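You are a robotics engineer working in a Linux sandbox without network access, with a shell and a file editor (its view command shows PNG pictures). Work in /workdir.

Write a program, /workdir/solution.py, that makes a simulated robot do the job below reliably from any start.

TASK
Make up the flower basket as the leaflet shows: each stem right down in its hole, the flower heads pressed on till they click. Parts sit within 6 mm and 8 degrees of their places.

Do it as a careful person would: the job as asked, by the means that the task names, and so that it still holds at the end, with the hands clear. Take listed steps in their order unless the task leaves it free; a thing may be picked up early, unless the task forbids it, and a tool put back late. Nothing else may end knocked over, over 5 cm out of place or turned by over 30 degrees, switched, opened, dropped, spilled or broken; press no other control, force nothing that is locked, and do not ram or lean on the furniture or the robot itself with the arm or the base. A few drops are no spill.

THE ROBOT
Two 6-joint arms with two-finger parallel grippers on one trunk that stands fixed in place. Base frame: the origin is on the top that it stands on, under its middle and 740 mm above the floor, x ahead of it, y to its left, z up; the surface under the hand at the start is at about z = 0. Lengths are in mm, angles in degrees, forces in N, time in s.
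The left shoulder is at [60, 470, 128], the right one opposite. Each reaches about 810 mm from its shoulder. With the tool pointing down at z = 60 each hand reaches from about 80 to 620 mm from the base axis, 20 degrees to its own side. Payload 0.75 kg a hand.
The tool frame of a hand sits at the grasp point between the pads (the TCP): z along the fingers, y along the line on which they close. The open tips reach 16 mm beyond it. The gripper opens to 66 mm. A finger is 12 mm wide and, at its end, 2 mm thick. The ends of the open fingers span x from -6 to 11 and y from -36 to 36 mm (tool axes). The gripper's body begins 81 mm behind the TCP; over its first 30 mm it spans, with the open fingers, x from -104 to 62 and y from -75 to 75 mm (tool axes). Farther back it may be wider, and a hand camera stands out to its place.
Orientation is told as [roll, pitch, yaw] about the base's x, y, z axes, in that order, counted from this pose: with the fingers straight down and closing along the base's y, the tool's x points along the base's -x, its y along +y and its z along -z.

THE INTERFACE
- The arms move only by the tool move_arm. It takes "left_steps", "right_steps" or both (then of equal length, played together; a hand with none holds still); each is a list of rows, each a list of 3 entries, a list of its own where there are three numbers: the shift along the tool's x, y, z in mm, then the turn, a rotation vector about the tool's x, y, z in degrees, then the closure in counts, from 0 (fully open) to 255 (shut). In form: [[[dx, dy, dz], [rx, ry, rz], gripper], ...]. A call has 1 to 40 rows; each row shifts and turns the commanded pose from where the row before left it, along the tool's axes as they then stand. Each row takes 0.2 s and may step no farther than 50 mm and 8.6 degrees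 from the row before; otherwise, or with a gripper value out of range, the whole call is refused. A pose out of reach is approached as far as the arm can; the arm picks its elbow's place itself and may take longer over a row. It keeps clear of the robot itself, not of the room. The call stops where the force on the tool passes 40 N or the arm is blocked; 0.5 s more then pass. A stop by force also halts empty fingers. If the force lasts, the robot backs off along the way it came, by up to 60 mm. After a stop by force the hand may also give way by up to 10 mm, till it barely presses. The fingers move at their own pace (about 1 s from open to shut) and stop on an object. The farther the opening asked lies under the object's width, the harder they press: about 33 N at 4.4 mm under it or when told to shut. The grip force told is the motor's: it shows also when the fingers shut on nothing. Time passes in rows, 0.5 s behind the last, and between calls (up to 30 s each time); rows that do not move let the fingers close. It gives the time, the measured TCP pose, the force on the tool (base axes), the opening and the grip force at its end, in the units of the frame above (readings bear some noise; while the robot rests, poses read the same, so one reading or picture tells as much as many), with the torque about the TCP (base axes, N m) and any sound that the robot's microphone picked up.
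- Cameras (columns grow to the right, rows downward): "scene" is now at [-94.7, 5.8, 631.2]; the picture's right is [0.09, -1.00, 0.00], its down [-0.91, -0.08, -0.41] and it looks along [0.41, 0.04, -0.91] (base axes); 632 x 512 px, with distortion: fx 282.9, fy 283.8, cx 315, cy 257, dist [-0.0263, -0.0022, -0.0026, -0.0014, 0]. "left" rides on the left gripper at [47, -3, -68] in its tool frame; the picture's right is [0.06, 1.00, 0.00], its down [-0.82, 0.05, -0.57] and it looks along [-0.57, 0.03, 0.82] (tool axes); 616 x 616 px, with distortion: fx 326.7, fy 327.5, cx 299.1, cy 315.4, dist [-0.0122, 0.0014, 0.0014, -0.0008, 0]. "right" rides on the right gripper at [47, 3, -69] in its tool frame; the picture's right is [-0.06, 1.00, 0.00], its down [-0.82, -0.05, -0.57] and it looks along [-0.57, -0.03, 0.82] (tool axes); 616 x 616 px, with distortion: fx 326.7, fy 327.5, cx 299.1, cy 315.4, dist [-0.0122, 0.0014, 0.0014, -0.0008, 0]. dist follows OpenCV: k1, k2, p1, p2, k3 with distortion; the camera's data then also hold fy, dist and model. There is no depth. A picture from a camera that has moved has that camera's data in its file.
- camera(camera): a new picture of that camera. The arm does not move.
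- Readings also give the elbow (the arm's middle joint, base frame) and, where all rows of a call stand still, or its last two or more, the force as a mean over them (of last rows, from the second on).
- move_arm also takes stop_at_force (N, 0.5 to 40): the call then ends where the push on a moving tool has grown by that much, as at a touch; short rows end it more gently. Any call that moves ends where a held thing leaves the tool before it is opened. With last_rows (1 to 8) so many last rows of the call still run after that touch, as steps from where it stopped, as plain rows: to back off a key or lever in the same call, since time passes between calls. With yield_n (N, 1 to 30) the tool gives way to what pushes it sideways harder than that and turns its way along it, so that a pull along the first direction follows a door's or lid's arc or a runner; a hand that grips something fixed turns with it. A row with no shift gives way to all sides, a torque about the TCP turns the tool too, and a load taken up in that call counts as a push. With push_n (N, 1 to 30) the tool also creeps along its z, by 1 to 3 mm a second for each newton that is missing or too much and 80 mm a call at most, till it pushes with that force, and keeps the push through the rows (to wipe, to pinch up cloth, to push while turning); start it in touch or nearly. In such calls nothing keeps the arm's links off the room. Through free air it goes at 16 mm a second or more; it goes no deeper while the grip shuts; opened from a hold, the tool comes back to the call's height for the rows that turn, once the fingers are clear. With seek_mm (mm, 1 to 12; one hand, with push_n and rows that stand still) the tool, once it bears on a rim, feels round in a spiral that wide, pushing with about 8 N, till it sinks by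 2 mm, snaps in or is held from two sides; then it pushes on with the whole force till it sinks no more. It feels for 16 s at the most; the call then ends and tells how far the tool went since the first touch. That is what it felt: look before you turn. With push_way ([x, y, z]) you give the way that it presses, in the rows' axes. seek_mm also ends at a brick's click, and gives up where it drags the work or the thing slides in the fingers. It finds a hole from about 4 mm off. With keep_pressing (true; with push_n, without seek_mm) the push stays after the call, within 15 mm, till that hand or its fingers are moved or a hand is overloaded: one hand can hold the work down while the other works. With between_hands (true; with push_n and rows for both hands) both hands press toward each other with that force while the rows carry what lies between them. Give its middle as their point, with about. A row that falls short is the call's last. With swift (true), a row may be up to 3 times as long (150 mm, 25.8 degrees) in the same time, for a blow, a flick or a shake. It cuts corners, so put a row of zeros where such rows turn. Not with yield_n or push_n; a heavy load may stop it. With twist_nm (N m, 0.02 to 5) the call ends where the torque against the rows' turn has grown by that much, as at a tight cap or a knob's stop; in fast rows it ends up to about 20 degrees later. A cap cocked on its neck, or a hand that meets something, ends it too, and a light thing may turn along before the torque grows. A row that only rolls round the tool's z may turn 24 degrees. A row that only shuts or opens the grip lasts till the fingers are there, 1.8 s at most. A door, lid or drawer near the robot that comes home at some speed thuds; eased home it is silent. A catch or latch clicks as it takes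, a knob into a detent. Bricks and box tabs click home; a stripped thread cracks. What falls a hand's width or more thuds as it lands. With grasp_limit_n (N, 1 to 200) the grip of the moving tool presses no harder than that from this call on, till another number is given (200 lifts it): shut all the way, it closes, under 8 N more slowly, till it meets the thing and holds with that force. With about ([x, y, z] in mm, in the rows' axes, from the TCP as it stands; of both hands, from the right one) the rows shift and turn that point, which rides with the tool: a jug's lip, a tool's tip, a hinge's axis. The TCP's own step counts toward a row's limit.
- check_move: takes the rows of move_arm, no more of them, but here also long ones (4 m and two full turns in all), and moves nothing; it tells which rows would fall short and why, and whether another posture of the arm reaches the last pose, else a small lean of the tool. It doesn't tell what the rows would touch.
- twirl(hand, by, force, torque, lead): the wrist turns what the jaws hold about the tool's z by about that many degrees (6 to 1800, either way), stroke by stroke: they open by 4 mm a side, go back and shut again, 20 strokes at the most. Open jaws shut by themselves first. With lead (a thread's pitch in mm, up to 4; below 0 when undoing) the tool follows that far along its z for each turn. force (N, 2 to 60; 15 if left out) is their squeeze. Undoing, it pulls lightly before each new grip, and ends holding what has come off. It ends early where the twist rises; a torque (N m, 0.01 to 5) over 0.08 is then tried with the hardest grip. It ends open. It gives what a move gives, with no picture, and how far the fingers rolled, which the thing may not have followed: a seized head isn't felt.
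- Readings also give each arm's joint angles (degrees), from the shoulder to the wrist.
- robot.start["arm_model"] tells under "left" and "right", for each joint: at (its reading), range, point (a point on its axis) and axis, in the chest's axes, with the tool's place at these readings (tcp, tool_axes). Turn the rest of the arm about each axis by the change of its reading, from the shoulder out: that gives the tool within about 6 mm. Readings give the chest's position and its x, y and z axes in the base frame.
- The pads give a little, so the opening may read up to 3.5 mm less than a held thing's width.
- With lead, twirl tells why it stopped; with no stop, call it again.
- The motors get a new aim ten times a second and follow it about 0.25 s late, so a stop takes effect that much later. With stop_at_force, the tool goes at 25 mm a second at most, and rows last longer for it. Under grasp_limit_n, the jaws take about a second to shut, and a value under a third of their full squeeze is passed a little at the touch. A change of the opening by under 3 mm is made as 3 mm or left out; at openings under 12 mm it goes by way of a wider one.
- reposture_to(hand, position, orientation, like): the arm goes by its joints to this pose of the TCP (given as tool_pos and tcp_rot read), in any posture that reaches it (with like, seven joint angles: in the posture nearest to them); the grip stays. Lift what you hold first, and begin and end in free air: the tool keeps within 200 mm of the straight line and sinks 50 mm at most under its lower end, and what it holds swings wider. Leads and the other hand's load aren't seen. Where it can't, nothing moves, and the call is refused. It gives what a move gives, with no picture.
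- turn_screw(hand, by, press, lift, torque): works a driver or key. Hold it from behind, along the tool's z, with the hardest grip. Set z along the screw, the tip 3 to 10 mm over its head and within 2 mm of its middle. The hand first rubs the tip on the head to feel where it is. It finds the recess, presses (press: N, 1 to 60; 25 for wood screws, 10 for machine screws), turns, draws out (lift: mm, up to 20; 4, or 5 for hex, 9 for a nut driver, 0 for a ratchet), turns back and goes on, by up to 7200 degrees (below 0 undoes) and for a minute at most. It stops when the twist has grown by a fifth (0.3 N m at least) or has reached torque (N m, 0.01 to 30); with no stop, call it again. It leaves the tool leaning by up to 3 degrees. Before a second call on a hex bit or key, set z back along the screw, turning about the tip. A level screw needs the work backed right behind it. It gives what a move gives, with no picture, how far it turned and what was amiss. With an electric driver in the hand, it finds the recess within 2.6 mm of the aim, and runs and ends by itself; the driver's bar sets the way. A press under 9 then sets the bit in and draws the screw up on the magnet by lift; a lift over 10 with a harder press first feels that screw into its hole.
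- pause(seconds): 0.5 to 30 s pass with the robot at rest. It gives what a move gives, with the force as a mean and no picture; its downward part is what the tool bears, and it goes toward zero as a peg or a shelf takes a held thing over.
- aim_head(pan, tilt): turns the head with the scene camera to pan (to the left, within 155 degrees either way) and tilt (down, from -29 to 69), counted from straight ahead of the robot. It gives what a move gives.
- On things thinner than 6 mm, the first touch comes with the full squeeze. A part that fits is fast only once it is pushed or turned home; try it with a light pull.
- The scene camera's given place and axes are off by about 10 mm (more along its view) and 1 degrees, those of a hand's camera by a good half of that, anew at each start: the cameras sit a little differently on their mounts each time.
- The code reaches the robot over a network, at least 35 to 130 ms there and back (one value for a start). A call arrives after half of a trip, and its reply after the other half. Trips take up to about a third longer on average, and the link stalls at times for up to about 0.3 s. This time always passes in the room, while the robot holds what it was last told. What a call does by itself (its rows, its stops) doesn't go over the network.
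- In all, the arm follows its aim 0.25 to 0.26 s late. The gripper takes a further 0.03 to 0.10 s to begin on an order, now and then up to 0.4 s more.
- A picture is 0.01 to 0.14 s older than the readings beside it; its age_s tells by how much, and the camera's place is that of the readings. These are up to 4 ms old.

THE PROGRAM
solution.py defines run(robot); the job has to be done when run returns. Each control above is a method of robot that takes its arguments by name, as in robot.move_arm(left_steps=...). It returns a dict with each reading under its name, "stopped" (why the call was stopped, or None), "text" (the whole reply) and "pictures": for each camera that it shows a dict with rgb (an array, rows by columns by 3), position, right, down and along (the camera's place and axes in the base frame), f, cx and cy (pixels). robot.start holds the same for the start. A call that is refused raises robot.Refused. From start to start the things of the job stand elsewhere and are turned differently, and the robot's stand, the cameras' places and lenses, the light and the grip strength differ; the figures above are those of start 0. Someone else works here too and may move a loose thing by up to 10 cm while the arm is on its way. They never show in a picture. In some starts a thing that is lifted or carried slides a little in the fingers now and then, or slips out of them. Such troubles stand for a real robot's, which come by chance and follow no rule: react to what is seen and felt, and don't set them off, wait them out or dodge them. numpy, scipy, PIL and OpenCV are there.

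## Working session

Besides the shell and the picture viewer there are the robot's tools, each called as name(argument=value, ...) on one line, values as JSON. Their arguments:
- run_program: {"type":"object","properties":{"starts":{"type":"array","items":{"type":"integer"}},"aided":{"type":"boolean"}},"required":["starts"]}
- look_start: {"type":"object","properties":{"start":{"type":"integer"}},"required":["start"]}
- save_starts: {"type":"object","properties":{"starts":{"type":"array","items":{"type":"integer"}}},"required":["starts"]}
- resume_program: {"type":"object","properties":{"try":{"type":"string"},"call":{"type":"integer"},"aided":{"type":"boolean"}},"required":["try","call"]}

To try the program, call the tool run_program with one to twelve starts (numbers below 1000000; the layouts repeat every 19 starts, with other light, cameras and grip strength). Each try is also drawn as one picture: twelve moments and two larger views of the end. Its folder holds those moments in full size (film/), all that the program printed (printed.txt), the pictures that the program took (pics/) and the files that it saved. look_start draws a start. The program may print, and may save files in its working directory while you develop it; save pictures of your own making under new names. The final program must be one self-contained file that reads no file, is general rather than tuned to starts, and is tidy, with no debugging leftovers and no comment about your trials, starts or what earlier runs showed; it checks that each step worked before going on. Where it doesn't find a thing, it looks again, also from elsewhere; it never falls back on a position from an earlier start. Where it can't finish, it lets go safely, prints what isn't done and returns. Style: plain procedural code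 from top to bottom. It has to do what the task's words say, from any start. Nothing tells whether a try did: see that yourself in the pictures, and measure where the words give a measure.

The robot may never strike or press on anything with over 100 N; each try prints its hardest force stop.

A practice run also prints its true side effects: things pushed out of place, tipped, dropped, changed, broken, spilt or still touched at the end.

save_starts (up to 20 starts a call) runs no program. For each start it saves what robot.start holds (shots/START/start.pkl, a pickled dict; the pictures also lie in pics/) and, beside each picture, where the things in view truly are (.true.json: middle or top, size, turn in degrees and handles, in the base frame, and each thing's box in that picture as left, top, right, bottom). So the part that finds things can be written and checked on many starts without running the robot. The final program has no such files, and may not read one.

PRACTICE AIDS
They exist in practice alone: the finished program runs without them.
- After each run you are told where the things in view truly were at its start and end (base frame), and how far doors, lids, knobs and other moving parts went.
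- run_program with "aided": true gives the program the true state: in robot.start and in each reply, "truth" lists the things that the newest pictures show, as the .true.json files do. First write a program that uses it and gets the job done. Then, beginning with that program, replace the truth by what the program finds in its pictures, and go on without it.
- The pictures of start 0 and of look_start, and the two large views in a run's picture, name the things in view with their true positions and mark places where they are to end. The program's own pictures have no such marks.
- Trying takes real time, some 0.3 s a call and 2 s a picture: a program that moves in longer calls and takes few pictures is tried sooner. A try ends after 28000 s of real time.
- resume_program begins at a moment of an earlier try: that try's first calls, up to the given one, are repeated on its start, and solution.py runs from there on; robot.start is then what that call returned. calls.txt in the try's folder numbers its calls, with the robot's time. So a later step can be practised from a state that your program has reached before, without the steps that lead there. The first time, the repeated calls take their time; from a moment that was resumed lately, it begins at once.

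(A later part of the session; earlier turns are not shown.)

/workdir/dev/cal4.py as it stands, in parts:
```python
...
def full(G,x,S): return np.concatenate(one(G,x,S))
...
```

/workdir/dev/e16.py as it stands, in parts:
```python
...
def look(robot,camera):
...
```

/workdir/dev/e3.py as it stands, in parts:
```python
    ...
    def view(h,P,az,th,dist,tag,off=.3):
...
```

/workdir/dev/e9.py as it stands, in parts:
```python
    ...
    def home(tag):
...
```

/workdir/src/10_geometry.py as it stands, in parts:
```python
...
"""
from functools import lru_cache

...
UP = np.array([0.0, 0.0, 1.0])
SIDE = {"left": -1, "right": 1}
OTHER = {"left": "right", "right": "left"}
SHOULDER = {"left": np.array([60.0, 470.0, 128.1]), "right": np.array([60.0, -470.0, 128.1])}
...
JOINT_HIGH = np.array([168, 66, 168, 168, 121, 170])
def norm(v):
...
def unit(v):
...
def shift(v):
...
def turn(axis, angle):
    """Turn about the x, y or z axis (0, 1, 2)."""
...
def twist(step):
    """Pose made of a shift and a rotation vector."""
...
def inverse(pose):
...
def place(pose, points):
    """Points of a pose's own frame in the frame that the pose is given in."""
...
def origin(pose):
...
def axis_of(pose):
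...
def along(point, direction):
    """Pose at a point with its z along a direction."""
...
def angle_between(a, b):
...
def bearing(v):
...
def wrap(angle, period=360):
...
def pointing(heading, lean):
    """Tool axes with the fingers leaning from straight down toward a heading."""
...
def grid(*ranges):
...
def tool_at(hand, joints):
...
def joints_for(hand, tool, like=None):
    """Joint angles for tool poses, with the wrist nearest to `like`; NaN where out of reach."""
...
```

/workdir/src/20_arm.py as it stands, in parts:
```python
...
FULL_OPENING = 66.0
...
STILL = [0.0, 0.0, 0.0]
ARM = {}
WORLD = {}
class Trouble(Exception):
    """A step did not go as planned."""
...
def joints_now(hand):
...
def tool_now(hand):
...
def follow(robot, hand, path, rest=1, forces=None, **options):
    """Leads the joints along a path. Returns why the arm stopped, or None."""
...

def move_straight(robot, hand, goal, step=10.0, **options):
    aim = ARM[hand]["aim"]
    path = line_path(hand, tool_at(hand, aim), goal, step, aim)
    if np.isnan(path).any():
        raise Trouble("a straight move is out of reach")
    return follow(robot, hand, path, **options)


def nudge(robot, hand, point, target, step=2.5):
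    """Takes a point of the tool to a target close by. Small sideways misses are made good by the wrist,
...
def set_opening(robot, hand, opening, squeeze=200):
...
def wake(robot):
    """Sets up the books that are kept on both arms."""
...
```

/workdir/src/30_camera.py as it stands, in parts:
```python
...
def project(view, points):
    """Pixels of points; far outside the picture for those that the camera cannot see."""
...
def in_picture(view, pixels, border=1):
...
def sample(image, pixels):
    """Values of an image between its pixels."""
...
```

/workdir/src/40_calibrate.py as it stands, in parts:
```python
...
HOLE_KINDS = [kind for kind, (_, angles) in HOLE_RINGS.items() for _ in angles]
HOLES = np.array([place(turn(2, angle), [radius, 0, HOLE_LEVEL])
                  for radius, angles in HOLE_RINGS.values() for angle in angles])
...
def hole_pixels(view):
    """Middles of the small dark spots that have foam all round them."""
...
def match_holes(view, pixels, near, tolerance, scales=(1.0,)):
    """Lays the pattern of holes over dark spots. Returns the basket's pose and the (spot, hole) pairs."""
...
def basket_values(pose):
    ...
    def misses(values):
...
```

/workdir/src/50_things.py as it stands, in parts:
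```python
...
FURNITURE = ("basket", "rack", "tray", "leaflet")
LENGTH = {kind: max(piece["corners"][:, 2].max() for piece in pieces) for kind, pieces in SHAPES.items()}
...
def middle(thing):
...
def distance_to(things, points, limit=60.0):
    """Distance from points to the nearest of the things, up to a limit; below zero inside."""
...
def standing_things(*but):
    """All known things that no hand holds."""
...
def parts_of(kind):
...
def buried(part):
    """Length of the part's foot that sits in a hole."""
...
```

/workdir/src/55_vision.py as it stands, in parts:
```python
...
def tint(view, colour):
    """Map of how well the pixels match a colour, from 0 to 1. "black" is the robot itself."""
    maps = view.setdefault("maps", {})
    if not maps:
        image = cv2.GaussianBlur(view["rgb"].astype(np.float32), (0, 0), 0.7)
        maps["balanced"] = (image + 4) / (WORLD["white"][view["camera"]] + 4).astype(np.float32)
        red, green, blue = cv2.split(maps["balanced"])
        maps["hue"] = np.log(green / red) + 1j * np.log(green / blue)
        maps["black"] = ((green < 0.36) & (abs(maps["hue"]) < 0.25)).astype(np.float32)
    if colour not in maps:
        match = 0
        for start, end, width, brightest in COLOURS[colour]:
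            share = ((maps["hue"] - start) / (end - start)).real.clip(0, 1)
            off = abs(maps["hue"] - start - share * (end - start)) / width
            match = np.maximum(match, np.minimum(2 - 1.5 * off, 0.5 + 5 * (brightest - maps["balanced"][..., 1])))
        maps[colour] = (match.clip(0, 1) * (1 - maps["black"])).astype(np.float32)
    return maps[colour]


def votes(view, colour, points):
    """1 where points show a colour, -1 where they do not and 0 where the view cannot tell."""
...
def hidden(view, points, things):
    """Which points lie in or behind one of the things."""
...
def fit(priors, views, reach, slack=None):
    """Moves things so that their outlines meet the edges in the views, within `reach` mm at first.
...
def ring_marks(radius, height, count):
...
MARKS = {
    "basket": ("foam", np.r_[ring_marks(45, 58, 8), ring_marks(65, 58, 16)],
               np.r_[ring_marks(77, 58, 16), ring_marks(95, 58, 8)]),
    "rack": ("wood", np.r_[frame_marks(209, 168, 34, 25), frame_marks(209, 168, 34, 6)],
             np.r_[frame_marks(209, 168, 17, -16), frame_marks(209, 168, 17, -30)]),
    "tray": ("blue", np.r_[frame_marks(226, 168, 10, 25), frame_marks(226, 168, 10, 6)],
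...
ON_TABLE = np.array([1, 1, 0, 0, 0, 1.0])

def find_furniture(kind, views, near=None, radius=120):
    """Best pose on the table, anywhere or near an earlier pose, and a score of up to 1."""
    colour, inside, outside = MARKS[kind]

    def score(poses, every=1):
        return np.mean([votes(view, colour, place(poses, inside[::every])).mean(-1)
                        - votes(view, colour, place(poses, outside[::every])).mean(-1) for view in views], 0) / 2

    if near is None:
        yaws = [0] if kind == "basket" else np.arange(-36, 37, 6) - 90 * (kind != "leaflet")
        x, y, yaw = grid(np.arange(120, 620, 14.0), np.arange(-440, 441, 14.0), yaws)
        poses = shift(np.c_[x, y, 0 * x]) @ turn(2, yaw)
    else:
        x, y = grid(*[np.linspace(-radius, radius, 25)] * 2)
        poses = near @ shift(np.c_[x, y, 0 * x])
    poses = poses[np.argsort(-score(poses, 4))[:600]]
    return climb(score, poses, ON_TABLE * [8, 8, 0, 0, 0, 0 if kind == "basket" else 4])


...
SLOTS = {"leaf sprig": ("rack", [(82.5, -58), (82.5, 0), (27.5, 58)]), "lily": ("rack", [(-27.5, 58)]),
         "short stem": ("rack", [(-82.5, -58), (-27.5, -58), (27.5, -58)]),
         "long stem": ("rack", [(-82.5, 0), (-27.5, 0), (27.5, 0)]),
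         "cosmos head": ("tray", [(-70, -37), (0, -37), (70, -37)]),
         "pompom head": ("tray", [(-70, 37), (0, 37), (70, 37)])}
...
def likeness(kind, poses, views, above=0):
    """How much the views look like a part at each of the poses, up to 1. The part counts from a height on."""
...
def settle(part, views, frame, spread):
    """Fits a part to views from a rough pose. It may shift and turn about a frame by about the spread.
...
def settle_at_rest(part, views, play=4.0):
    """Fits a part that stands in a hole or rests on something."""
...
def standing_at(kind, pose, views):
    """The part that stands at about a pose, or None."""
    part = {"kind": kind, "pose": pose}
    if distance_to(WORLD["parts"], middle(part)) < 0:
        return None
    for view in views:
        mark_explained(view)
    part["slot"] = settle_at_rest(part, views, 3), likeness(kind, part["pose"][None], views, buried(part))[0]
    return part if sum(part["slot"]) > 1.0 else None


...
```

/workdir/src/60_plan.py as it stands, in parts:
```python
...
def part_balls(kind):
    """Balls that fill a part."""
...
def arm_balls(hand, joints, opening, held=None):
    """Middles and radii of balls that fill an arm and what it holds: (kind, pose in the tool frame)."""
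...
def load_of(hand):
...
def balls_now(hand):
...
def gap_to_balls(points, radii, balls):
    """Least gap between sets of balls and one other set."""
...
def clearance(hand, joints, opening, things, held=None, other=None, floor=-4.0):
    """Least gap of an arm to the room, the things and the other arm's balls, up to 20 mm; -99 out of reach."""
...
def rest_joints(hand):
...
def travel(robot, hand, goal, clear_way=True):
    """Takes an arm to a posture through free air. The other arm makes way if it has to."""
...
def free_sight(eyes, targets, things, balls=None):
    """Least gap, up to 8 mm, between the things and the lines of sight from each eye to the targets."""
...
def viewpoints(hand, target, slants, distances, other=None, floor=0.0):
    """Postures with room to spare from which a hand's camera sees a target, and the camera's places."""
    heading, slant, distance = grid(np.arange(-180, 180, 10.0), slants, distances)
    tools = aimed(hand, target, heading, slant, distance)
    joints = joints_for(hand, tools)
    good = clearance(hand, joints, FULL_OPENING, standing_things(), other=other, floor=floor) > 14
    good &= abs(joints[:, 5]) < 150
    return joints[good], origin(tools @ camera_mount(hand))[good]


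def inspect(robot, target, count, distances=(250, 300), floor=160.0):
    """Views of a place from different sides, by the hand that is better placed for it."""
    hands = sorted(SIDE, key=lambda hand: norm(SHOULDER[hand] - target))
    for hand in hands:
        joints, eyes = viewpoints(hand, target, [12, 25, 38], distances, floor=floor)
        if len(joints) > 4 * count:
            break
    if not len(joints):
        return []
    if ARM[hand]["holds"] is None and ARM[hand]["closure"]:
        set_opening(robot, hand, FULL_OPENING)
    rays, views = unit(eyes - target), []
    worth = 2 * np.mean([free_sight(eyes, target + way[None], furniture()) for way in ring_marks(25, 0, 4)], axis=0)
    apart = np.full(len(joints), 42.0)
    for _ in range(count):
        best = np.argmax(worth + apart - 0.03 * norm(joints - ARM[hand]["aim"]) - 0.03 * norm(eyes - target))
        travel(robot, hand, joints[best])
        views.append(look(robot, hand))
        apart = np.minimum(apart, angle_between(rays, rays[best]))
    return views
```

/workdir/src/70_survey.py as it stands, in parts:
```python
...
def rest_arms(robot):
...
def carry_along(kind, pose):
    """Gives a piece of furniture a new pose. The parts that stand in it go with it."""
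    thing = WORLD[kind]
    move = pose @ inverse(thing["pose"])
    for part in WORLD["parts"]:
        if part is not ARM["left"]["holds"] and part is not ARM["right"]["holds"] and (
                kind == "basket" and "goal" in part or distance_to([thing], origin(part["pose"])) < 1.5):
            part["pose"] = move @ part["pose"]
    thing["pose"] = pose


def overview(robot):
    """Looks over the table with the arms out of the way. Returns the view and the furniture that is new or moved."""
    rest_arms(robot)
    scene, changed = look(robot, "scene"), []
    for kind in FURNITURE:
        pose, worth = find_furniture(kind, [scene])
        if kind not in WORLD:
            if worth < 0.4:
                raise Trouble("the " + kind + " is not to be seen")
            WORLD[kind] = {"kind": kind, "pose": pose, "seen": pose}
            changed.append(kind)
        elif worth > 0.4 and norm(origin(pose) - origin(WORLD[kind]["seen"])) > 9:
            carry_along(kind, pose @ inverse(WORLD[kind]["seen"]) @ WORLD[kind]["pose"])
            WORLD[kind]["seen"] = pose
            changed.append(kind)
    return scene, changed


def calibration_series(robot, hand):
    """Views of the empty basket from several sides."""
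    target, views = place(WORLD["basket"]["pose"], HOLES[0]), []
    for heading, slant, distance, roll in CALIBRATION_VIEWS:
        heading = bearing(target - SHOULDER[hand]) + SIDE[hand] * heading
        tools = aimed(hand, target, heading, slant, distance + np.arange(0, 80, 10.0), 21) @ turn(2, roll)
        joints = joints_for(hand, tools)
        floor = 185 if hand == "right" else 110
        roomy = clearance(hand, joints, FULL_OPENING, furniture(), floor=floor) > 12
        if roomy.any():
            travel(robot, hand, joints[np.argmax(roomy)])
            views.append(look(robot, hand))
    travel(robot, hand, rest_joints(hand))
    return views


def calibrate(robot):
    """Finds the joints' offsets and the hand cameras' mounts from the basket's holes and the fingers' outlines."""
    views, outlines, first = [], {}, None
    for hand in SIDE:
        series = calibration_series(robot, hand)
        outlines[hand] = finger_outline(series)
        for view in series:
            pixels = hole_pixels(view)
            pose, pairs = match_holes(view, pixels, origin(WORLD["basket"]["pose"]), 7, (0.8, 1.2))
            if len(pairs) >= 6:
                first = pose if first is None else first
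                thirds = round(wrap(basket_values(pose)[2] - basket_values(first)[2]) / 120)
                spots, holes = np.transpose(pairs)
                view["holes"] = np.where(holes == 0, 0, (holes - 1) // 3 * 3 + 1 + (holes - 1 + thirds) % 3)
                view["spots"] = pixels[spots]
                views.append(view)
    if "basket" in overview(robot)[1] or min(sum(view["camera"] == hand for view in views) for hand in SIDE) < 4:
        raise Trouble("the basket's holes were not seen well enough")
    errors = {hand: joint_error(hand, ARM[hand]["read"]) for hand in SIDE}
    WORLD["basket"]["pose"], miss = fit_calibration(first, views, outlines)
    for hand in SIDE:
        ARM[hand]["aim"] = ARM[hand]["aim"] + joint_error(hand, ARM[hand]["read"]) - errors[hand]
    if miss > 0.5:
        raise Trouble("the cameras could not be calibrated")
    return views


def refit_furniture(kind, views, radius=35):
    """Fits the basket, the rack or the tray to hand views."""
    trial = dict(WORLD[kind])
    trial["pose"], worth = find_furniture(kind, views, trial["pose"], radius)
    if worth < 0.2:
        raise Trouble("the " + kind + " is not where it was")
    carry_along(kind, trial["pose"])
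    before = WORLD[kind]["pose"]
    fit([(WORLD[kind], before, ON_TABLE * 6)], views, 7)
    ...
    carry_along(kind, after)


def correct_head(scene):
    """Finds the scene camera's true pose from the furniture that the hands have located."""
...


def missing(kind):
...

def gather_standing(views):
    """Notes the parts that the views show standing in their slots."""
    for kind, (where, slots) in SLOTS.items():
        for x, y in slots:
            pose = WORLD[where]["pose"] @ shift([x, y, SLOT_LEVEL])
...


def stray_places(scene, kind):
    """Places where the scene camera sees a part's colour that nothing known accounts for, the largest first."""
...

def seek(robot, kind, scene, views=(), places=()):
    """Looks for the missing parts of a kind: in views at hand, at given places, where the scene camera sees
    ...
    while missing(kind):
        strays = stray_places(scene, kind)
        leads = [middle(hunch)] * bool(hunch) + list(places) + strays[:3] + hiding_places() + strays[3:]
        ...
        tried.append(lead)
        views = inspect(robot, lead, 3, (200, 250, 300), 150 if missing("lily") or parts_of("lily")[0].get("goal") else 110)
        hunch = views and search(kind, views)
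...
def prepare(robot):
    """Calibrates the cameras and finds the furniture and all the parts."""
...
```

```bash
cd /workdir && cat > src/75_grips.py <<'EOF'


# ---------------------------------------------------------------- where the parts belong

ORDER = ("leaf sprig", "short stem", "long stem", "cosmos head", "pompom head", "lily")
STEM_OF = {"cosmos head": "short stem", "pompom head": "long stem"}
PEG_LENGTH = 7.0
HOLE_BOTTOM, FOAM_TOP = 22.0, 55.0


def engagement(kind):
    """How far a part goes into its hole or onto its peg."""
    return PEG_LENGTH if kind in STEM_OF else FOAM_TOP - HOLE_BOTTOM


def part_at(kind, hole):
    return next((part for part in parts_of(kind) if part.get("hole") == hole), None)


def support_of(kind, hole):
    return part_at(STEM_OF[kind], hole) if kind in STEM_OF else WORLD["basket"]


def seat_of(kind, hole):
    """Pose of a part that is right home at a hole of the basket, or on the stem in that hole."""
    offset = (LENGTH[STEM_OF[kind]] - PEG_LENGTH) * UP if kind in STEM_OF else np.r_[HOLES[hole, :2], HOLE_BOTTOM]
    return support_of(kind, hole)["pose"] @ shift(offset)


def open_holes(kind):
    return [hole for hole, wanted in enumerate(HOLE_KINDS)
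            if wanted == STEM_OF.get(kind, kind) and support_of(kind, hole) and not part_at(kind, hole)]


def set_parts():
    return [part for part in WORLD["parts"] if "hole" in part]


def loose_parts(kind):
    return [part for part in parts_of(kind) if "hole" not in part]


def at_seat(part, hole):
    seat = seat_of(part["kind"], hole)
    return norm(origin(part["pose"]) - origin(seat)) < 4 and angle_between(axis_of(part["pose"]), axis_of(seat)) < 9


# ---------------------------------------------------------------- choosing grips and ways to put parts down

# For each kind: height of a grip along the part, the part's width there, the least width that the fingers read
# when they hold it there, and the least angle between the fingers and the part's axis.
GRIPS = {"leaf sprig": [(65, 26, 12, 0)], "short stem": [(65, 11.6, 8.5, 0)], "long stem": [(95, 11.6, 8.5, 0)],
         "cosmos head": [(21, 44, 24, 0), (4.5, 15.2, 11, 100)], "pompom head": [(24, 32, 18, 0)],
         "lily": [(155, 28, 8, 0), (122, 5.6, 2, 50)]}
GRIP_ANGLES = np.r_[-160:-39:20, 0:181:10]
PAD_DEPTHS = (9.0, 12.5)
APPROACH = 55.0
RELEASE_PLAY = 13.0
LAYING_COST = 12.0


def passage(hand, tools, opening, things):
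    """Joints at the stations of straight moves (tool poses, a row for each move), and a worth for each move:
    its least room, up to 9 mm, less something for a twisted wrist. It is far below zero if the move cannot be made."""
    joints = joints_for(hand, tools, joints_for(hand, tools[:, :1]))
    with np.errstate(invalid="ignore"):
        smooth = ((abs(joints[..., 4]) > 15) & (joints[..., 2] > 32) & (abs(joints[..., 5]) < 160)
                  & (abs(joints - joints[:, :1]).max(-1) < 60) & (joints[..., 4] < JOINT_HIGH[4] - 4)).all(1)
    worth = np.full(len(tools), -99.0)
    room = clearance(hand, joints[smooth], opening, things).min(-1)
    worth[smooth] = np.where(room > 0, np.minimum(room, 9) - abs(joints[smooth, 0]) @ [0, 0, 0, 0.015, 0, 0.008], -99)
    return joints, worth


def stations(tools, rises, backs=()):
    """Tool poses that are raised, and ones that are drawn back along the fingers."""
    return np.stack([shift(np.multiply.outer(rise, UP)) @ tools for rise in rises]
                    + [tools @ shift(-back * UP) for back in backs], 1)


def grip_options(hand, part):
    """Ways to take a part, with the best spin about its axis for each way to hold it."""
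    part["pose"] = along(origin(part["pose"]), axis_of(part["pose"]))
    spins = np.arange(0, 360, 12.0)
    angle, depth, spin = grid(GRIP_ANGLES, PAD_DEPTHS, spins)
    for rank, (height, width, narrowest, least_angle) in enumerate(GRIPS[part["kind"]]):
        grips = shift(height * UP) @ pointing(spin, angle) @ shift(-np.c_[np.full(len(depth), 3), 0 * depth, depth])
        tools = part["pose"] @ grips
        usable = (angle_between(axis_of(tools), -UP) < 72) & (abs(angle) >= least_angle)
        lifting = passage(hand, stations(tools[usable], (0, 25, 55)), width, standing_things(part))[1]
        for opening in (width + 22, width + 11):
            worth = np.full(len(tools), -99.0)
            coming = passage(hand, stations(tools[usable], [0], (20, APPROACH)), opening, standing_things())[1]
            worth[usable] = np.minimum(coming, lifting + 2)
            worth -= 0.1 * np.maximum(abs(angle - 30) - 5, 0) + 0.5 * (depth - min(PAD_DEPTHS)) + 3 * rank
            for best in np.arange(0, len(worth), len(spins)) + worth.reshape(-1, len(spins)).argmax(1):
                if worth[best] > -50:
                    yield {"worth": worth[best], "hand": hand, "part": part, "tool": grips[best], "height": height,
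                           "opening": opening, "width": width, "narrowest": narrowest,
                           "hold": (hand, height, angle[best], depth[best])}


def way_to_set(hand, kind, in_hand, width):
    """Best way to bring a held part to a free place in the basket."""
    hole, spin = grid(open_holes(kind), np.arange(0, 360, 10.0))
    seats = np.repeat([seat_of(kind, hole) for hole in open_holes(kind)], 36, axis=0)
    tallest = max([part["pose"][2, 3] + LENGTH[part["kind"]] for part in set_parts()], default=0)
    rise = max(tallest + 14 - seats[0, 2, 3], engagement(kind) + 36)
    tools = seats @ turn(2, spin) @ inverse(in_hand)
    joints, worth = passage(hand, stations(tools, (0, rise / 3, 2 * rise / 3, rise), [30]),
                            width + RELEASE_PLAY, standing_things())
    far = norm(origin(seats) - SHOULDER[hand])
    best = np.argmax(worth + 0.04 * far)
    return {"worth": worth[best], "hole": hole[best], "down": joints[best, 0], "above": joints[best, 3]}


def bare_table(points):
    """Which points of the table the last overview shows free of anything."""
    scene = WORLD["scene"]
    plain = (abs(tint(scene, "hue")) < 0.12) & (tint(scene, "black") == 0)
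    return sample(cv2.blur(plain.astype(np.float32), (5, 5)), project(scene, points * [1, 1, 0])) > 0.8


def way_to_lay(hand, kind, in_hand, width):
    """Best way to lay a held part on the table, with its top toward the shoulder if it can be."""
    x, y = grid(np.arange(130, 420, 35.0), -SIDE[hand] * np.arange(-70, 500, 45.0))
    spots = np.c_[x, y, 0 * x]
    around = spots[:, None] + np.r_[ring_marks(25, 5, 6), ring_marks(50, 5, 10)]
    free = np.minimum(distance_to(standing_things(), around, 30.0).min(1), 30 * bare_table(around).all(1))
    spots = spots[np.argsort(-free + 0.04 * abs(norm(spots - SHOULDER[hand]) - 370))[:8]]
    tilts = np.array([0, 50, 75] if kind in STEM_OF else [85, 100, 115])
    spot, heading, tilt, flip = grid(range(len(spots)), np.arange(-180, 180, 30.0), tilts, [0, 180])
    poses = (shift(spots[spot]) @ turn(2, bearing(SHOULDER[hand] - spots[spot]) + heading) @ turn(1, tilt)
             @ turn(2, 90 + flip - bearing(inverse(in_hand)[:3, 1])) @ shift(-LENGTH[kind] / 2 * UP))
    balls = part_balls(kind)
    points = place(poses, balls[:, :3])
    tools = shift(np.outer(3 - (points[..., 2] - balls[:, 3]).min(1), UP)) @ poses @ inverse(in_hand)
    joints, worth = passage(hand, stations(tools, (0, 45), [30]), width + RELEASE_PLAY, standing_things())
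    worth += np.minimum(distance_to(standing_things(), points * [1, 1, 0] + 5 * UP).min(1) - 30, 0)
    worth -= LAYING_COST + 0.04 * abs(heading) + 0.05 * (tilt - tilts[0]) + 0.1 * spot
    best = np.argmax(worth)
    return {"worth": worth[best], "hole": None, "down": joints[best, 0], "above": joints[best, 1]}


def way_to_put(hand, kind, in_hand, width):
    way = way_to_set(hand, kind, in_hand, width)
    return way if way["worth"] > 0 else max(way, way_to_lay(hand, kind, in_hand, width), key=lambda way: way["worth"])


def choose_grip(kind):
    """The grip on a loose part of a kind that is best for both taking it and putting it down."""
    options = [option for part in loose_parts(kind) for hand in SIDE for option in grip_options(hand, part)]
    for option in options:
        option["worth"] -= 3 * option["part"].get("failed", []).count(option["hold"][:3])
    best, total, weighed = None, -50, set()
    for option in sorted(options, key=lambda option: -option["worth"]):
        if option["worth"] + 9 <= total:
            break
        if option["hold"] not in weighed:
            weighed.add(option["hold"])
            worth = option["worth"] + way_to_put(option["hand"], kind, inverse(option["tool"]), option["width"])["worth"]
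            if worth > total:
                best, total = option, worth
    if best is None:
        raise Trouble("there is no room to take a " + kind)
    return best
EOF
cat > src/80_job.py <<'EOF'


# ---------------------------------------------------------------- taking and letting go

def holding(hand):
    return ARM[hand]["width"] > 1.5


def forget(part):
    """Strikes a part that is not where it was thought to be, so that it is looked for again."""
    WORLD["parts"] = [other for other in WORLD["parts"] if other is not part]
    WORLD["lost at"] = np.r_[middle(part)[:2], min(middle(part)[2], 60)]


def make_room(robot, hand, postures):
    """Sends the other arm away if it is near to where this one is to go."""
    other = OTHER[hand]
    if gap_to_balls(*arm_balls(hand, np.array(postures), FULL_OPENING), balls_now(other)).min() < 25:
        travel(robot, other, rest_joints(other), False)


def withdraw(robot, hand):
    """Draws the hand straight out of a tight place: upward if it holds something, else the way with most room."""
    aim = ARM[hand]["aim"]
    tool = tool_at(hand, aim)
    shares = np.array([1.0] if ARM[hand]["holds"] else [0.5, 0, 1, -0.25])[:, None]
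    ways = unit(shares * UP - (1 - shares) * axis_of(tool))
    tools = shift(ways[:, None] * np.arange(8, 57, 8.0)[:, None]) @ tool
    room = clearance(hand, joints_for(hand, tools, aim), ARM[hand]["width"], standing_things(),
                     other=balls_now(OTHER[hand]))
    best = np.argmax(np.minimum(room, 10).min(1) + np.clip(room, -5, 10).mean(1))
    move_straight(robot, hand, tools[best, max(np.sum(room[best] > -99) - 1, 0)], 8)


def come_to(robot, hand, point, target, tolerance, tries):
    """Nudges a point of the tool till it is at a target."""
    for _ in range(tries):
        miss = target - place(tool_now(hand), point)
        if norm(miss[:2]) < tolerance and abs(miss[2]) < 2:
            break
        nudge(robot, hand, point, target)


def pick_up(robot, grip):
    hand, part, arm = grip["hand"], grip["part"], ARM[grip["hand"]]
    part["failed"] = part.get("failed", []) + [grip["hold"][:3]]
    joints = passage(hand, stations((part["pose"] @ grip["tool"])[None], (0, 55), [APPROACH]), 0, [])[0][0]
    make_room(robot, hand, joints)
    set_opening(robot, hand, grip["opening"])
    travel(robot, hand, joints[2])
    if settle_at_rest(part, [look(robot, hand)]) < 0.45:
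        forget(part)
        raise Trouble("the " + part["kind"] + " is not where it was")
    tool, pads = part["pose"] @ grip["tool"], place(inverse(grip["tool"]), grip["height"] * UP)
    for back, tolerance in ((22, 2.0), (0, 1.5)):
        move_straight(robot, hand, tool @ shift(-back * UP), 7)
        come_to(robot, hand, pads, place(tool, pads - back * UP), tolerance, 2)
    seen = inverse(tool_now(hand)) @ part["pose"]
    if not grip["narrowest"] < set_opening(robot, hand, 0) < grip["width"] + 4:
        set_opening(robot, hand, grip["opening"])
        withdraw(robot, hand)
        forget(part)
        raise Trouble("the " + part["kind"] + " was not gripped as planned")
    centred = along(place(seen, grip["height"] * UP) * [1, 0, 1], axis_of(seen) * [1, 0, 1])
    arm.update({"holds": part, "grip": grip, "in hand": centred @ shift(-grip["height"] * UP), "tries": 0})
    withdraw(robot, hand)
    if not holding(hand):
        raise Trouble("the " + part["kind"] + " slipped out of the fingers")


def relax(robot, hand, load=0.0):
    """Takes the strain off an arm, leaving it where it is."""
    joints = joints_now(hand)
    ARM[hand]["aim"], ARM[hand]["play"] = joints, np.zeros(6)
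    follow(robot, hand, [joints] * 3, forces=np.outer([2 / 3, 1 / 3, 0], -load * UP))


def press(robot, hand, most):
    """Presses straight down on what the hand touches, ever harder, till it clicks or the force is reached."""
    joints, snaps, load = joints_now(hand), WORLD["snaps"], 0.0
    ARM[hand]["aim"] = joints
    while load < most and WORLD["snaps"] == snaps and ARM[hand]["force"][2] < 30:
        if follow(robot, hand, [joints] * 3, forces=np.outer(load + np.array([1, 2, 3]), -UP)):
            raise Trouble("the arm stopped while it pressed")
        load += 3
    relax(robot, hand, load)


def let_go(robot, hand):
    arm = ARM[hand]
    set_opening(robot, hand, arm["grip"]["width"] + RELEASE_PLAY)
    arm["holds"]["pose"], arm["holds"] = tool_now(hand) @ arm["in hand"], None
    withdraw(robot, hand)


def lay_down(robot, hand, way):
    """Lays the held part on the table, to be taken anew."""
    part = ARM[hand]["holds"]
    make_room(robot, hand, [way["down"], way["above"]])
    travel(robot, hand, way["above"])
    move_straight(robot, hand, tool_at(hand, way["down"]), 5)
    relax(robot, hand)
    let_go(robot, hand)
    forget(part)


# ---------------------------------------------------------------- setting a part in its place

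CAMERA_SLACK = np.r_[4, 4, 4, 0.6, 0.6, 0.6]


def shows(view, points, things):
    """Whether a view has points in plain sight."""
    pixels = project(view, points)
    return (in_picture(view, pixels, 12) & ~hidden(view, points, things)
            & (sample(cv2.blur(tint(view, "black"), (15, 15)), pixels) < 0.6)).all()


def watch(robot, hand, kind, targets, things, postures, headings):
    """A view of targets by the hand that is not at work, from the side that adds most to the headings that they
    have been seen from. The postures are those that the working arm needs room for."""
    worker, target = OTHER[hand], targets.mean(0)
    points, radii = arm_balls(worker, np.array(postures), FULL_OPENING, load_of(worker))
    needed = points.reshape(-1, 3), np.tile(radii, len(postures))
    joints, eyes = viewpoints(hand, target, [56, 66, 76] if kind in STEM_OF else [40, 50, 60], [170, 215, 280], needed)
    if not len(joints):
        raise Trouble("there is no room to watch from")
    sight = free_sight(eyes, targets, things, arm_balls(worker, ARM[worker]["aim"], ARM[worker]["width"]))
    apart = np.min([abs(np.sin(np.radians(bearing(target - eyes) - heading))) for heading in headings], axis=0)
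    worth = 2.5 * np.minimum(sight, 4) + 12 * apart - 0.03 * norm(eyes - target) - 0.02 * norm(joints - ARM[hand]["aim"])
    if ARM[hand]["closure"]:
        set_opening(robot, hand, FULL_OPENING)
    travel(robot, hand, joints[np.argmax(worth)], False)
    return look(robot, hand)


def measure(robot, hand, way, own, sides):
    """Finds where the held part and its place are, as the holding hand has it, from so many sides at the least.
    Returns the other hand's last view."""
    arm, part = ARM[hand], ARM[hand]["holds"]
    kind, support = part["kind"], support_of(part["kind"], way["hole"])
    part["pose"] = tool_now(hand) @ arm["in hand"]
    targets = np.array([origin(part["pose"]), place(seat_of(kind, way["hole"]), (engagement(kind) + 2) * UP)])
    things, views = standing_things(support if kind in STEM_OF else None), [own]
    headings = [bearing(targets[0] - origin(own["pose"]))]
    plain = shows(own, targets[1:], things + [part])
    for count in range(1 if plain else sides):
        views.append(watch(robot, OTHER[hand], kind, targets, things, [arm["aim"], way["down"]], headings))
        headings = headings[:plain + count] + [bearing(targets[0] - origin(views[-1]["pose"]))]
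    slack = [np.zeros(6)] + [CAMERA_SLACK] * (len(views) - 1)
    fit_furniture("basket", views, 6, np.r_[4, 4, 2.5, 0, 0, 2], slack)
    if kind in STEM_OF and settle_at_rest(support, views, 1.5) < 0.35:
        raise Trouble("the " + support["kind"] + " is not where it was set")
    pads = tool_now(hand) @ shift(place(arm["in hand"], arm["grip"]["height"] * UP))
    spread = np.r_[2.5, 1.5, 2.5, 6, 7, 6] if kind in STEM_OF else np.r_[3, 1, 3, 2.5, 5, 2.5]
    for doubt in (1, 3):
        part["pose"] = tool_now(hand) @ arm["in hand"]
        if settle(part, views, pads, doubt * spread) > 0.5:
            break
    else:
        raise Trouble("the " + kind + " is not seen in the fingers")
    fit([(part, pads, spread), (support, shift(targets[1]), np.r_[2, 2, 1.5, 0, 0, 0.5])], views, 2.5, slack)
    arm["in hand"] = inverse(tool_now(hand)) @ part["pose"]
    return views[-1]


def line_up(robot, hand, hole, gap):
    """Holds the part in line with its place, a gap short of it."""
    kind, tool = ARM[hand]["holds"]["kind"], tool_now(hand)
    pose, seat = tool @ ARM[hand]["in hand"], seat_of(kind, hole)
    righting = twist(np.r_[STILL, angle_between(axis_of(pose), axis_of(seat)) * unit(np.cross(axis_of(pose), axis_of(seat)))])
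    foot = place(seat, (engagement(kind) + gap) * UP)
    move_straight(robot, hand, shift(foot) @ righting @ shift(-origin(pose)) @ tool, 8)


def height_over(hand, hole):
    """How far the held part is from being right home."""
    seat = seat_of(ARM[hand]["holds"]["kind"], hole)
    return origin(inverse(seat) @ tool_now(hand) @ ARM[hand]["in hand"])[2]


def lower(robot, hand, hole, height):
    way = (height - height_over(hand, hole)) * axis_of(seat_of(ARM[hand]["holds"]["kind"], hole))
    move_straight(robot, hand, shift(way) @ tool_at(hand, ARM[hand]["aim"]), 3.5)


def enter(robot, hand, hole):
    """Starts the held part into its hole or onto its peg. The arm is soft, so it stays behind if the part misses."""
    kind = ARM[hand]["holds"]["kind"]
    line_up(robot, hand, hole, 6)
    come_to(robot, hand, origin(ARM[hand]["in hand"]), place(seat_of(kind, hole), (engagement(kind) + 3) * UP), 0.6, 8)
    lower(robot, hand, hole, engagement(kind) - 8.5)
    return height_over(hand, hole) < engagement(kind) - 3.5


def hover(robot, hand):
    """Brings the held part upright over its place, above all that is in the basket. Returns the way to put it."""
    arm, part = ARM[hand], ARM[hand]["holds"]
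    for _ in range(3):
        way = way_to_put(hand, part["kind"], arm["in hand"], arm["grip"]["width"])
        if way["hole"] is None or way["worth"] < -50:
            break
        make_room(robot, hand, [way["down"], way["above"]])
        travel(robot, hand, way["above"])
        own = look(robot, hand)
        check_furniture(look(robot, "scene"), own)
        measure(robot, hand, way, own, 1)
        if angle_between(axis_of(part["pose"]), UP) < 7:
            break
    return way


def set_in_place(robot, hand, way):
    part, hole, snaps = ARM[hand]["holds"], way["hole"], WORLD["snaps"]
    kind = part["kind"]
    for attempt in range(4):
        line_up(robot, hand, hole, 10 if kind in STEM_OF else 16)
        watched = measure(robot, hand, way, look(robot, hand), 2)
        if enter(robot, hand, hole):
            break
    else:
        raise Trouble("the " + kind + " does not go in")
    if kind not in STEM_OF:
        lower(robot, hand, hole, -2)
    press(robot, hand, 15 if kind in STEM_OF else 3)
    let_go(robot, hand)
    part.update(hole=hole, pose=seat_of(kind, hole), clicked=WORLD["snaps"] > snaps, presses=0)
    views = [look(robot, hand), dict(look(robot, OTHER[hand]), pose=watched["pose"])]
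    seen = settle(part, views, part["pose"] @ shift(engagement(kind) * UP), [1, 1, 4, 2, 2, 0])
    if not part["clicked"] and (seen < 0.4 or not at_seat(part, hole)):
        forget(part)
        raise Trouble("the " + kind + " did not stay in its place")


def press_home(robot, part):
    """Presses a head that has not clicked yet with the fingertips."""
    part["presses"] += 1
    tips, snaps, ways = np.array([6.0, 0, 16]), WORLD["snaps"], []
    heading, lean = grid(np.arange(-180, 180, 10.0), [10, 20, 30, 40])
    for hand in SIDE:
        tools = shift(place(part["pose"], LENGTH[part["kind"]] * UP)) @ pointing(heading, lean) @ shift(-tips)
        joints, worth = passage(hand, stations(tools, (0, 12, 45)), 8, standing_things(part))
        best = np.argmax(worth - 0.1 * lean)
        ways.append((worth[best] - 0.1 * lean[best], hand, joints[best]))
    worth, hand, joints = max(ways, key=lambda way: way[0])
    if worth < -50:
        raise Trouble("there is no room to press the " + part["kind"])
    make_room(robot, hand, joints)
    travel(robot, hand, joints[2])
    set_opening(robot, hand, 8)
    if settle(part, [look(robot, hand)], part["pose"], [3, 3, 1, 1, 1, 0]) < 0.4:
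        raise Trouble("the " + part["kind"] + " is not where it was set")
    top = place(part["pose"], LENGTH[part["kind"]] * UP)
    move_straight(robot, hand, tool_at(hand, joints[1]), 8)
    come_to(robot, hand, tips, top + 5 * UP, 1.0, 4)
    move_straight(robot, hand, shift(-10 * UP) @ tool_at(hand, ARM[hand]["aim"]), 3)
    press(robot, hand, 27)
    part["clicked"] = WORLD["snaps"] > snaps
    move_straight(robot, hand, tool_at(hand, joints[2]), 8)


# ---------------------------------------------------------------- the job

MOST_TROUBLES = 30


def take_stock(robot):
    """Frees the hands, and finds again what has been moved, dropped or laid down."""
    for hand, arm in ARM.items():
        part = arm["holds"]
        if part and set_opening(robot, hand, 0) is not None and not holding(hand):
            part["pose"], arm["holds"] = tool_now(hand) @ arm["in hand"], None
            forget(part)
        if clearance(hand, arm["aim"], arm["width"], standing_things(), load_of(hand)) < 8:
            withdraw(robot, hand)
    overview(robot)
    for kind in ("basket", "tray", "rack"):
        if WORLD[kind]["moved"]:
            survey(robot, kind)
    for kind in ORDER:
        if missing(kind) and open_holes(kind):
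            seek(robot, kind, places=[WORLD["lost at"]] if "lost at" in WORLD else [])
            for part in loose_parts(kind):
                for hole in open_holes(kind):
                    if at_seat(part, hole):
                        part.update(hole=hole, clicked=False, presses=0)


def unpressed():
    return [part for part in set_parts() if part["kind"] in STEM_OF and not part["clicked"]]


def take_step(robot):
    """Does the next thing that the leaflet asks for. Returns whether the table has to be looked over, or None if
    nothing is left to do."""
    for hand, arm in ARM.items():
        if arm["holds"]:
            arm["tries"] += 1
            way = hover(robot, hand) if arm["tries"] < 3 else \
                way_to_lay(hand, arm["holds"]["kind"], arm["in hand"], arm["grip"]["width"])
            if way["worth"] < -50:
                raise Trouble("there is no way to put the " + arm["holds"]["kind"] + " down")
            (lay_down if way["hole"] is None else set_in_place)(robot, hand, way)
            return way["hole"] is None
    for part in unpressed():
        if part["presses"] < 3:
            press_home(robot, part)
            return False
    for kind in ORDER:
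        if open_holes(kind):
            if not loose_parts(kind):
                raise Trouble("a " + kind + " is not to be found")
            pick_up(robot, choose_grip(kind))
            return False
    return None


def run(robot):
    wake(robot)
    prepared, unsure, troubles = False, False, 0
    while unsure is not None and troubles < MOST_TROUBLES:
        try:
            if not prepared:
                prepare(robot)
                prepared = True
            elif unsure:
                take_stock(robot)
            unsure = take_step(robot)
        except (Trouble, robot.Refused) as trouble:
            print("Trouble:", trouble)
            troubles, unsure = troubles + 1, True
    rest_arms(robot)
EOF
python - <<'EOF'
import re
p='/workdir/src/70_survey.py'; s=open(p).read()
s=s.replace('''kind == "basket" and "goal" in part or''','''kind == "basket" and "hole" in part or''')
a=s.index('def overview(robot):'); b=s.index('def calibration_series')
s=s[:a]+'''def overview(robot):
    """Looks over the table with the arms out of the way, and marks the furniture that is new or moved."""
    rest_arms(robot)
    WORLD["scene"] = look(robot, "scene")
    for kind in FURNITURE:
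        pose, worth = find_furniture(kind, [WORLD["scene"]])
        if kind not in WORLD:
            if worth < 0.4:
                raise Trouble("the " + kind + " is not to be seen")
            WORLD[kind] = {"kind": kind, "pose": pose, "seen": pose, "moved": True}
        elif has_moved(kind, [WORLD["scene"]], WORLD[kind]["seen"], pose):
            move = shift(origin(pose) - origin(WORLD[kind]["seen"])) if kind == "basket" else \\
                pose @ inverse(WORLD[kind]["seen"])
            carry_along(kind, move @ WORLD[kind]["pose"])
            WORLD[kind].update(seen=pose, moved=True)


def has_moved(kind, views, old, new):
    gain = furniture_score(kind, views, new) - furniture_score(kind, views, old)
    return gain > 0.15 and norm(origin(new) - origin(old)) > 9


def check_furniture(scene, own):
    """Makes sure from the scene camera's view and a hand's that nothing has been moved."""
    for kind in FURNITURE:
        views, pose = [scene, own] if kind == "basket" else [scene], WORLD[kind]["seen"]
        if has_moved(kind, views, pose, find_furniture(kind, views, pose)[0]):
            raise Trouble("the " + kind + " has been moved")


'''+s[b:]
s=s.replace('''    views, outlines, first = [], {}, None
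    for hand in SIDE:
        series''','''    views, outlines, first, WORLD["basket"]["moved"] = [], {}, None, False
    for hand in SIDE:
        series''')
s=s.replace('''    if "basket" in overview(robot)[1] or min(''','''    overview(robot)
    if WORLD["basket"]["moved"] or min(''')
s=s.replace('''        raise Trouble("the cameras could not be calibrated")
    return views
''','''        raise Trouble("the cameras could not be calibrated")
''')
a=s.index('def refit_furniture'); b=s.index('def correct_head')
s=s[:a]+'''def fit_furniture(kind, views, reach, spread, slack=None):
    """Fits the basket, the rack or the tray to hand views."""
    thing = WORLD[kind]
    before = thing["pose"]
    fit([(thing, before, spread)], views, reach, slack)
    after, thing["pose"] = thing["pose"], before
    carry_along(kind, after)


def survey(robot, kind):
    """Looks closely at the basket, the rack or the tray, and at the parts that stand in it. Returns the views."""
    thing = WORLD[kind]
    views = inspect(robot, middle(thing) + 15 * UP, 3 if kind == "rack" else 2, (290, 330), 185)
    pose, worth = find_furniture(kind, views, thing["pose"], 35)
    if worth < 0.2:
        raise Trouble("the " + kind + " is not where it was")
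    carry_along(kind, pose)
    if kind == "basket":
        found, pairs = match_holes(views[0], hole_pixels(views[0]), origin(pose), 4)
        if len(pairs) > 4:
            carry_along(kind, pose @ turn(2, wrap(basket_values(found)[2] - basket_values(pose)[2], 120)))
    fit_furniture(kind, views, 7, ON_TABLE * 6)
    gather_standing(kind, views)
    thing["moved"] = False
    return views


'''+s[b:]
s=s.replace('''def gather_standing(views):
    """Notes the parts that the views show standing in their slots."""
    for kind, (where, slots) in SLOTS.items():
        for x, y in slots:''','''def gather_standing(holder, views):
    """Notes the parts that the views show standing in their slots in the rack or the tray."""
    for kind, (where, slots) in SLOTS.items():
        for x, y in slots * (where == holder):''')
s=s.replace('def seek(robot, kind, scene, views=(), places=()):','def seek(robot, kind, views=(), places=()):')
s=s.replace('strays = stray_places(scene, kind)','strays = stray_places(WORLD["scene"], kind)')
s=s.replace('''150 if missing("lily") or parts_of("lily")[0].get("goal") else 110)''','''150 if missing("lily") else 110)''')
a=s.index('    overview(robot)\n    calibration_views')
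s=s[:a]+'''    overview(robot)
    calibrate(robot)
    WORLD["parts"] = []
    views = {kind: survey(robot, kind) for kind in ("tray", "rack")}
    overview(robot)
    if any(WORLD[kind]["moved"] for kind in ("basket", "tray", "rack")):
        raise Trouble("something has been moved")
    correct_head(WORLD["scene"])
    for kind in sorted(SLOTS, key=lambda kind: kind != "lily"):
        if missing(kind):
            seek(robot, kind, views[SLOTS[kind][0]])
'''
open(p,'w').write(s)

p='/workdir/src/55_vision.py'; s=open(p).read()
a=s.index('def find_furniture'); b=s.index('    if near is None:')
s=s[:a]+'''def furniture_score(kind, views, poses, every=1):
    """How much the views look like a piece of furniture at each of the poses, up to 1."""
    colour, inside, outside = MARKS[kind]
    return np.mean([votes(view, colour, place(poses, inside[::every])).mean(-1)
                    - votes(view, colour, place(poses, outside[::every])).mean(-1) for view in views], 0) / 2


def find_furniture(kind, views, near=None, radius=120):
    """Best pose on the table, anywhere or near an earlier pose, and its score."""
    score = partial(furniture_score, kind, views)
'''+s[b:]
s=s.replace('''    part["slot"] = settle_at_rest(part, views, 3), likeness(kind, part["pose"][None], views, buried(part))[0]
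    return part if sum(part["slot"]) > 1.0 else None''','''    worth = settle_at_rest(part, views, 3) + likeness(kind, part["pose"][None], views, buried(part))[0]
    return part if worth > 1.0 else None''')
s=s.replace('''    maps = view.setdefault("maps", {})''','''    maps = view.setdefault("maps", {})''')
open(p,'w').write(s)

p='/workdir/src/10_geometry.py'; s=open(p).read()
s=s.replace('from functools import lru_cache','from functools import lru_cache, partial'); open(p,'w').write(s)

p='/workdir/src/20_arm.py'; s=open(p).read()
s=s.replace('''def move_straight(robot, hand, goal, step=10.0, **options):''','''def move_straight(robot, hand, goal, step):''')
s=s.replace('''    return follow(robot, hand, path, **options)
''','''    stopped = follow(robot, hand, path)
    if stopped:
        raise Trouble("the arm stopped: " + stopped)
''')
open(p,'w').write(s)

p='/workdir/src/60_plan.py'; s=open(p).read()
s=s.replace('''    good = clearance(hand, joints, FULL_OPENING, standing_things(), other=other, floor=floor) > 14''','''    good = clearance(hand, joints, FULL_OPENING, standing_things(), load_of(hand), other, floor) > 14''')
s=s.replace('''key=lambda hand: norm(SHOULDER[hand] - target))''','''key=lambda hand: norm(SHOULDER[hand] - target) + 500 * bool(ARM[hand]["holds"]))''')
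open(p,'w').write(s)
EOF
cat dev/lib.py | head -30; python - <<'EOF'
import json
for s in (17,18):
    d=json.load(open(f'/workdir/shots/{s}/pics/000_scene.true.json')) if False else None
import glob; print(glob.glob('/workdir/shots/17/*')+glob.glob('/workdir/shots/17/pics/*'))
EOF
```

```text
import glob,sys,os
sys.path.insert(0,'/workdir/dev')
for f in sorted(glob.glob('/workdir/src/*.py')): exec(compile(open(f).read(),f,'exec'))
exec(open('/workdir/dev/devlib.py').read())
from mont import mont
from PIL import Image
def load(run):
    run=sorted(glob.glob(f'/workdir/runs/{run}*'))[-1]
    D=pickle.load(open(run+'/log.pkl','rb')); ARM.clear(); ARM.update(D['arm']); WORLD.clear(); WORLD.update(D['world']); WORLD['rng']=np.random.default_rng(0); return D['log']
def rectify(view,foot,axis,length,half=28,res=0.1):
    # picture laid onto the plane through the axis that faces the camera
    side=unit(np.cross(axis,foot-origin(view['pose'])))
    s,t=np.meshgrid(np.arange(length+4,-4,-res),np.arange(-half,half,res),indexing='ij')
    im=sample(view['rgb'],project(view,foot+s[...,None]*axis+t[...,None]*side))
    im=(255*(im/255.)**.7).astype(np.uint8)
    for k in range(0,int(length)+4,10):
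        y=int((length+4-k)/res); cv2.line(im,(0,y),(25,y),(255,0,0),1); cv2.putText(im,str(k),(0,y),0,.5,(255,0,0))
    for k in range(-20,21,10): x=int((k+half)/res); cv2.line(im,(x,0),(x,15),(255,0,0),1)
    return im
def plot(Y,title='',w=800,h=330,X=None):
    Y=np.atleast_2d(np.asarray(Y,float).T).T; im=np.full((h,w,3),255,np.uint8); lo,hi=np.nanmin(Y),np.nanmax(Y); X=np.arange(len(Y)) if X is None else np.asarray(X)
    fy=lambda v:int(h-15-(v-lo)/(hi-lo+1e-9)*(h-35)); fx=lambda v:int(45+(v-X.min())/(np.ptp(X)+1e-9)*(w-55))
    st=10**np.floor(np.log10((hi-lo)/2.5+1e-9)); st*=2 if (hi-lo)/st>12 else 1
    for v in np.arange(np.ceil(lo/st)*st,hi,st): cv2.line(im,(45,fy(v)),(w,fy(v)),(220,220,220)); cv2.putText(im,f'{v:.3g}',(0,fy(v)+4),0,.4,(0,0,0))
    for v in np.linspace(X.min(),X.max(),9): cv2.putText(im,f'{v:.0f}',(fx(v)-12,h-2),0,.4,(0,0,0))
    for k in range(Y.shape[1]): cv2.polylines(im,[np.array([[fx(x),fy(v)] for x,v in zip(X,Y[:,k]) if v==v])],False,[(255,0,0),(0,160,0),(0,0,255),(200,150,0),(200,0,200),(0,170,170)][k%6],1,cv2.LINE_AA)
    cv2.putText(im,title,(50,14),0,.5,(0,0,0)); return im
['/workdir/shots/17/start.pkl', '/workdir/shots/17/pics', '/workdir/shots/17/pics/000_scene.png', '/workdir/shots/17/pics/000_left.json', '/workdir/shots/17/pics/000_left.png', '/workdir/shots/17/pics/000_scene.json', '/workdir/shots/17/pics/000_scene.true.json', '/workdir/shots/17/pics/000_right.true.json', '/workdir/shots/17/pics/000_right.png', '/workdir/shots/17/pics/000_left.true.json', '/workdir/shots/17/pics/000_right.json']
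```

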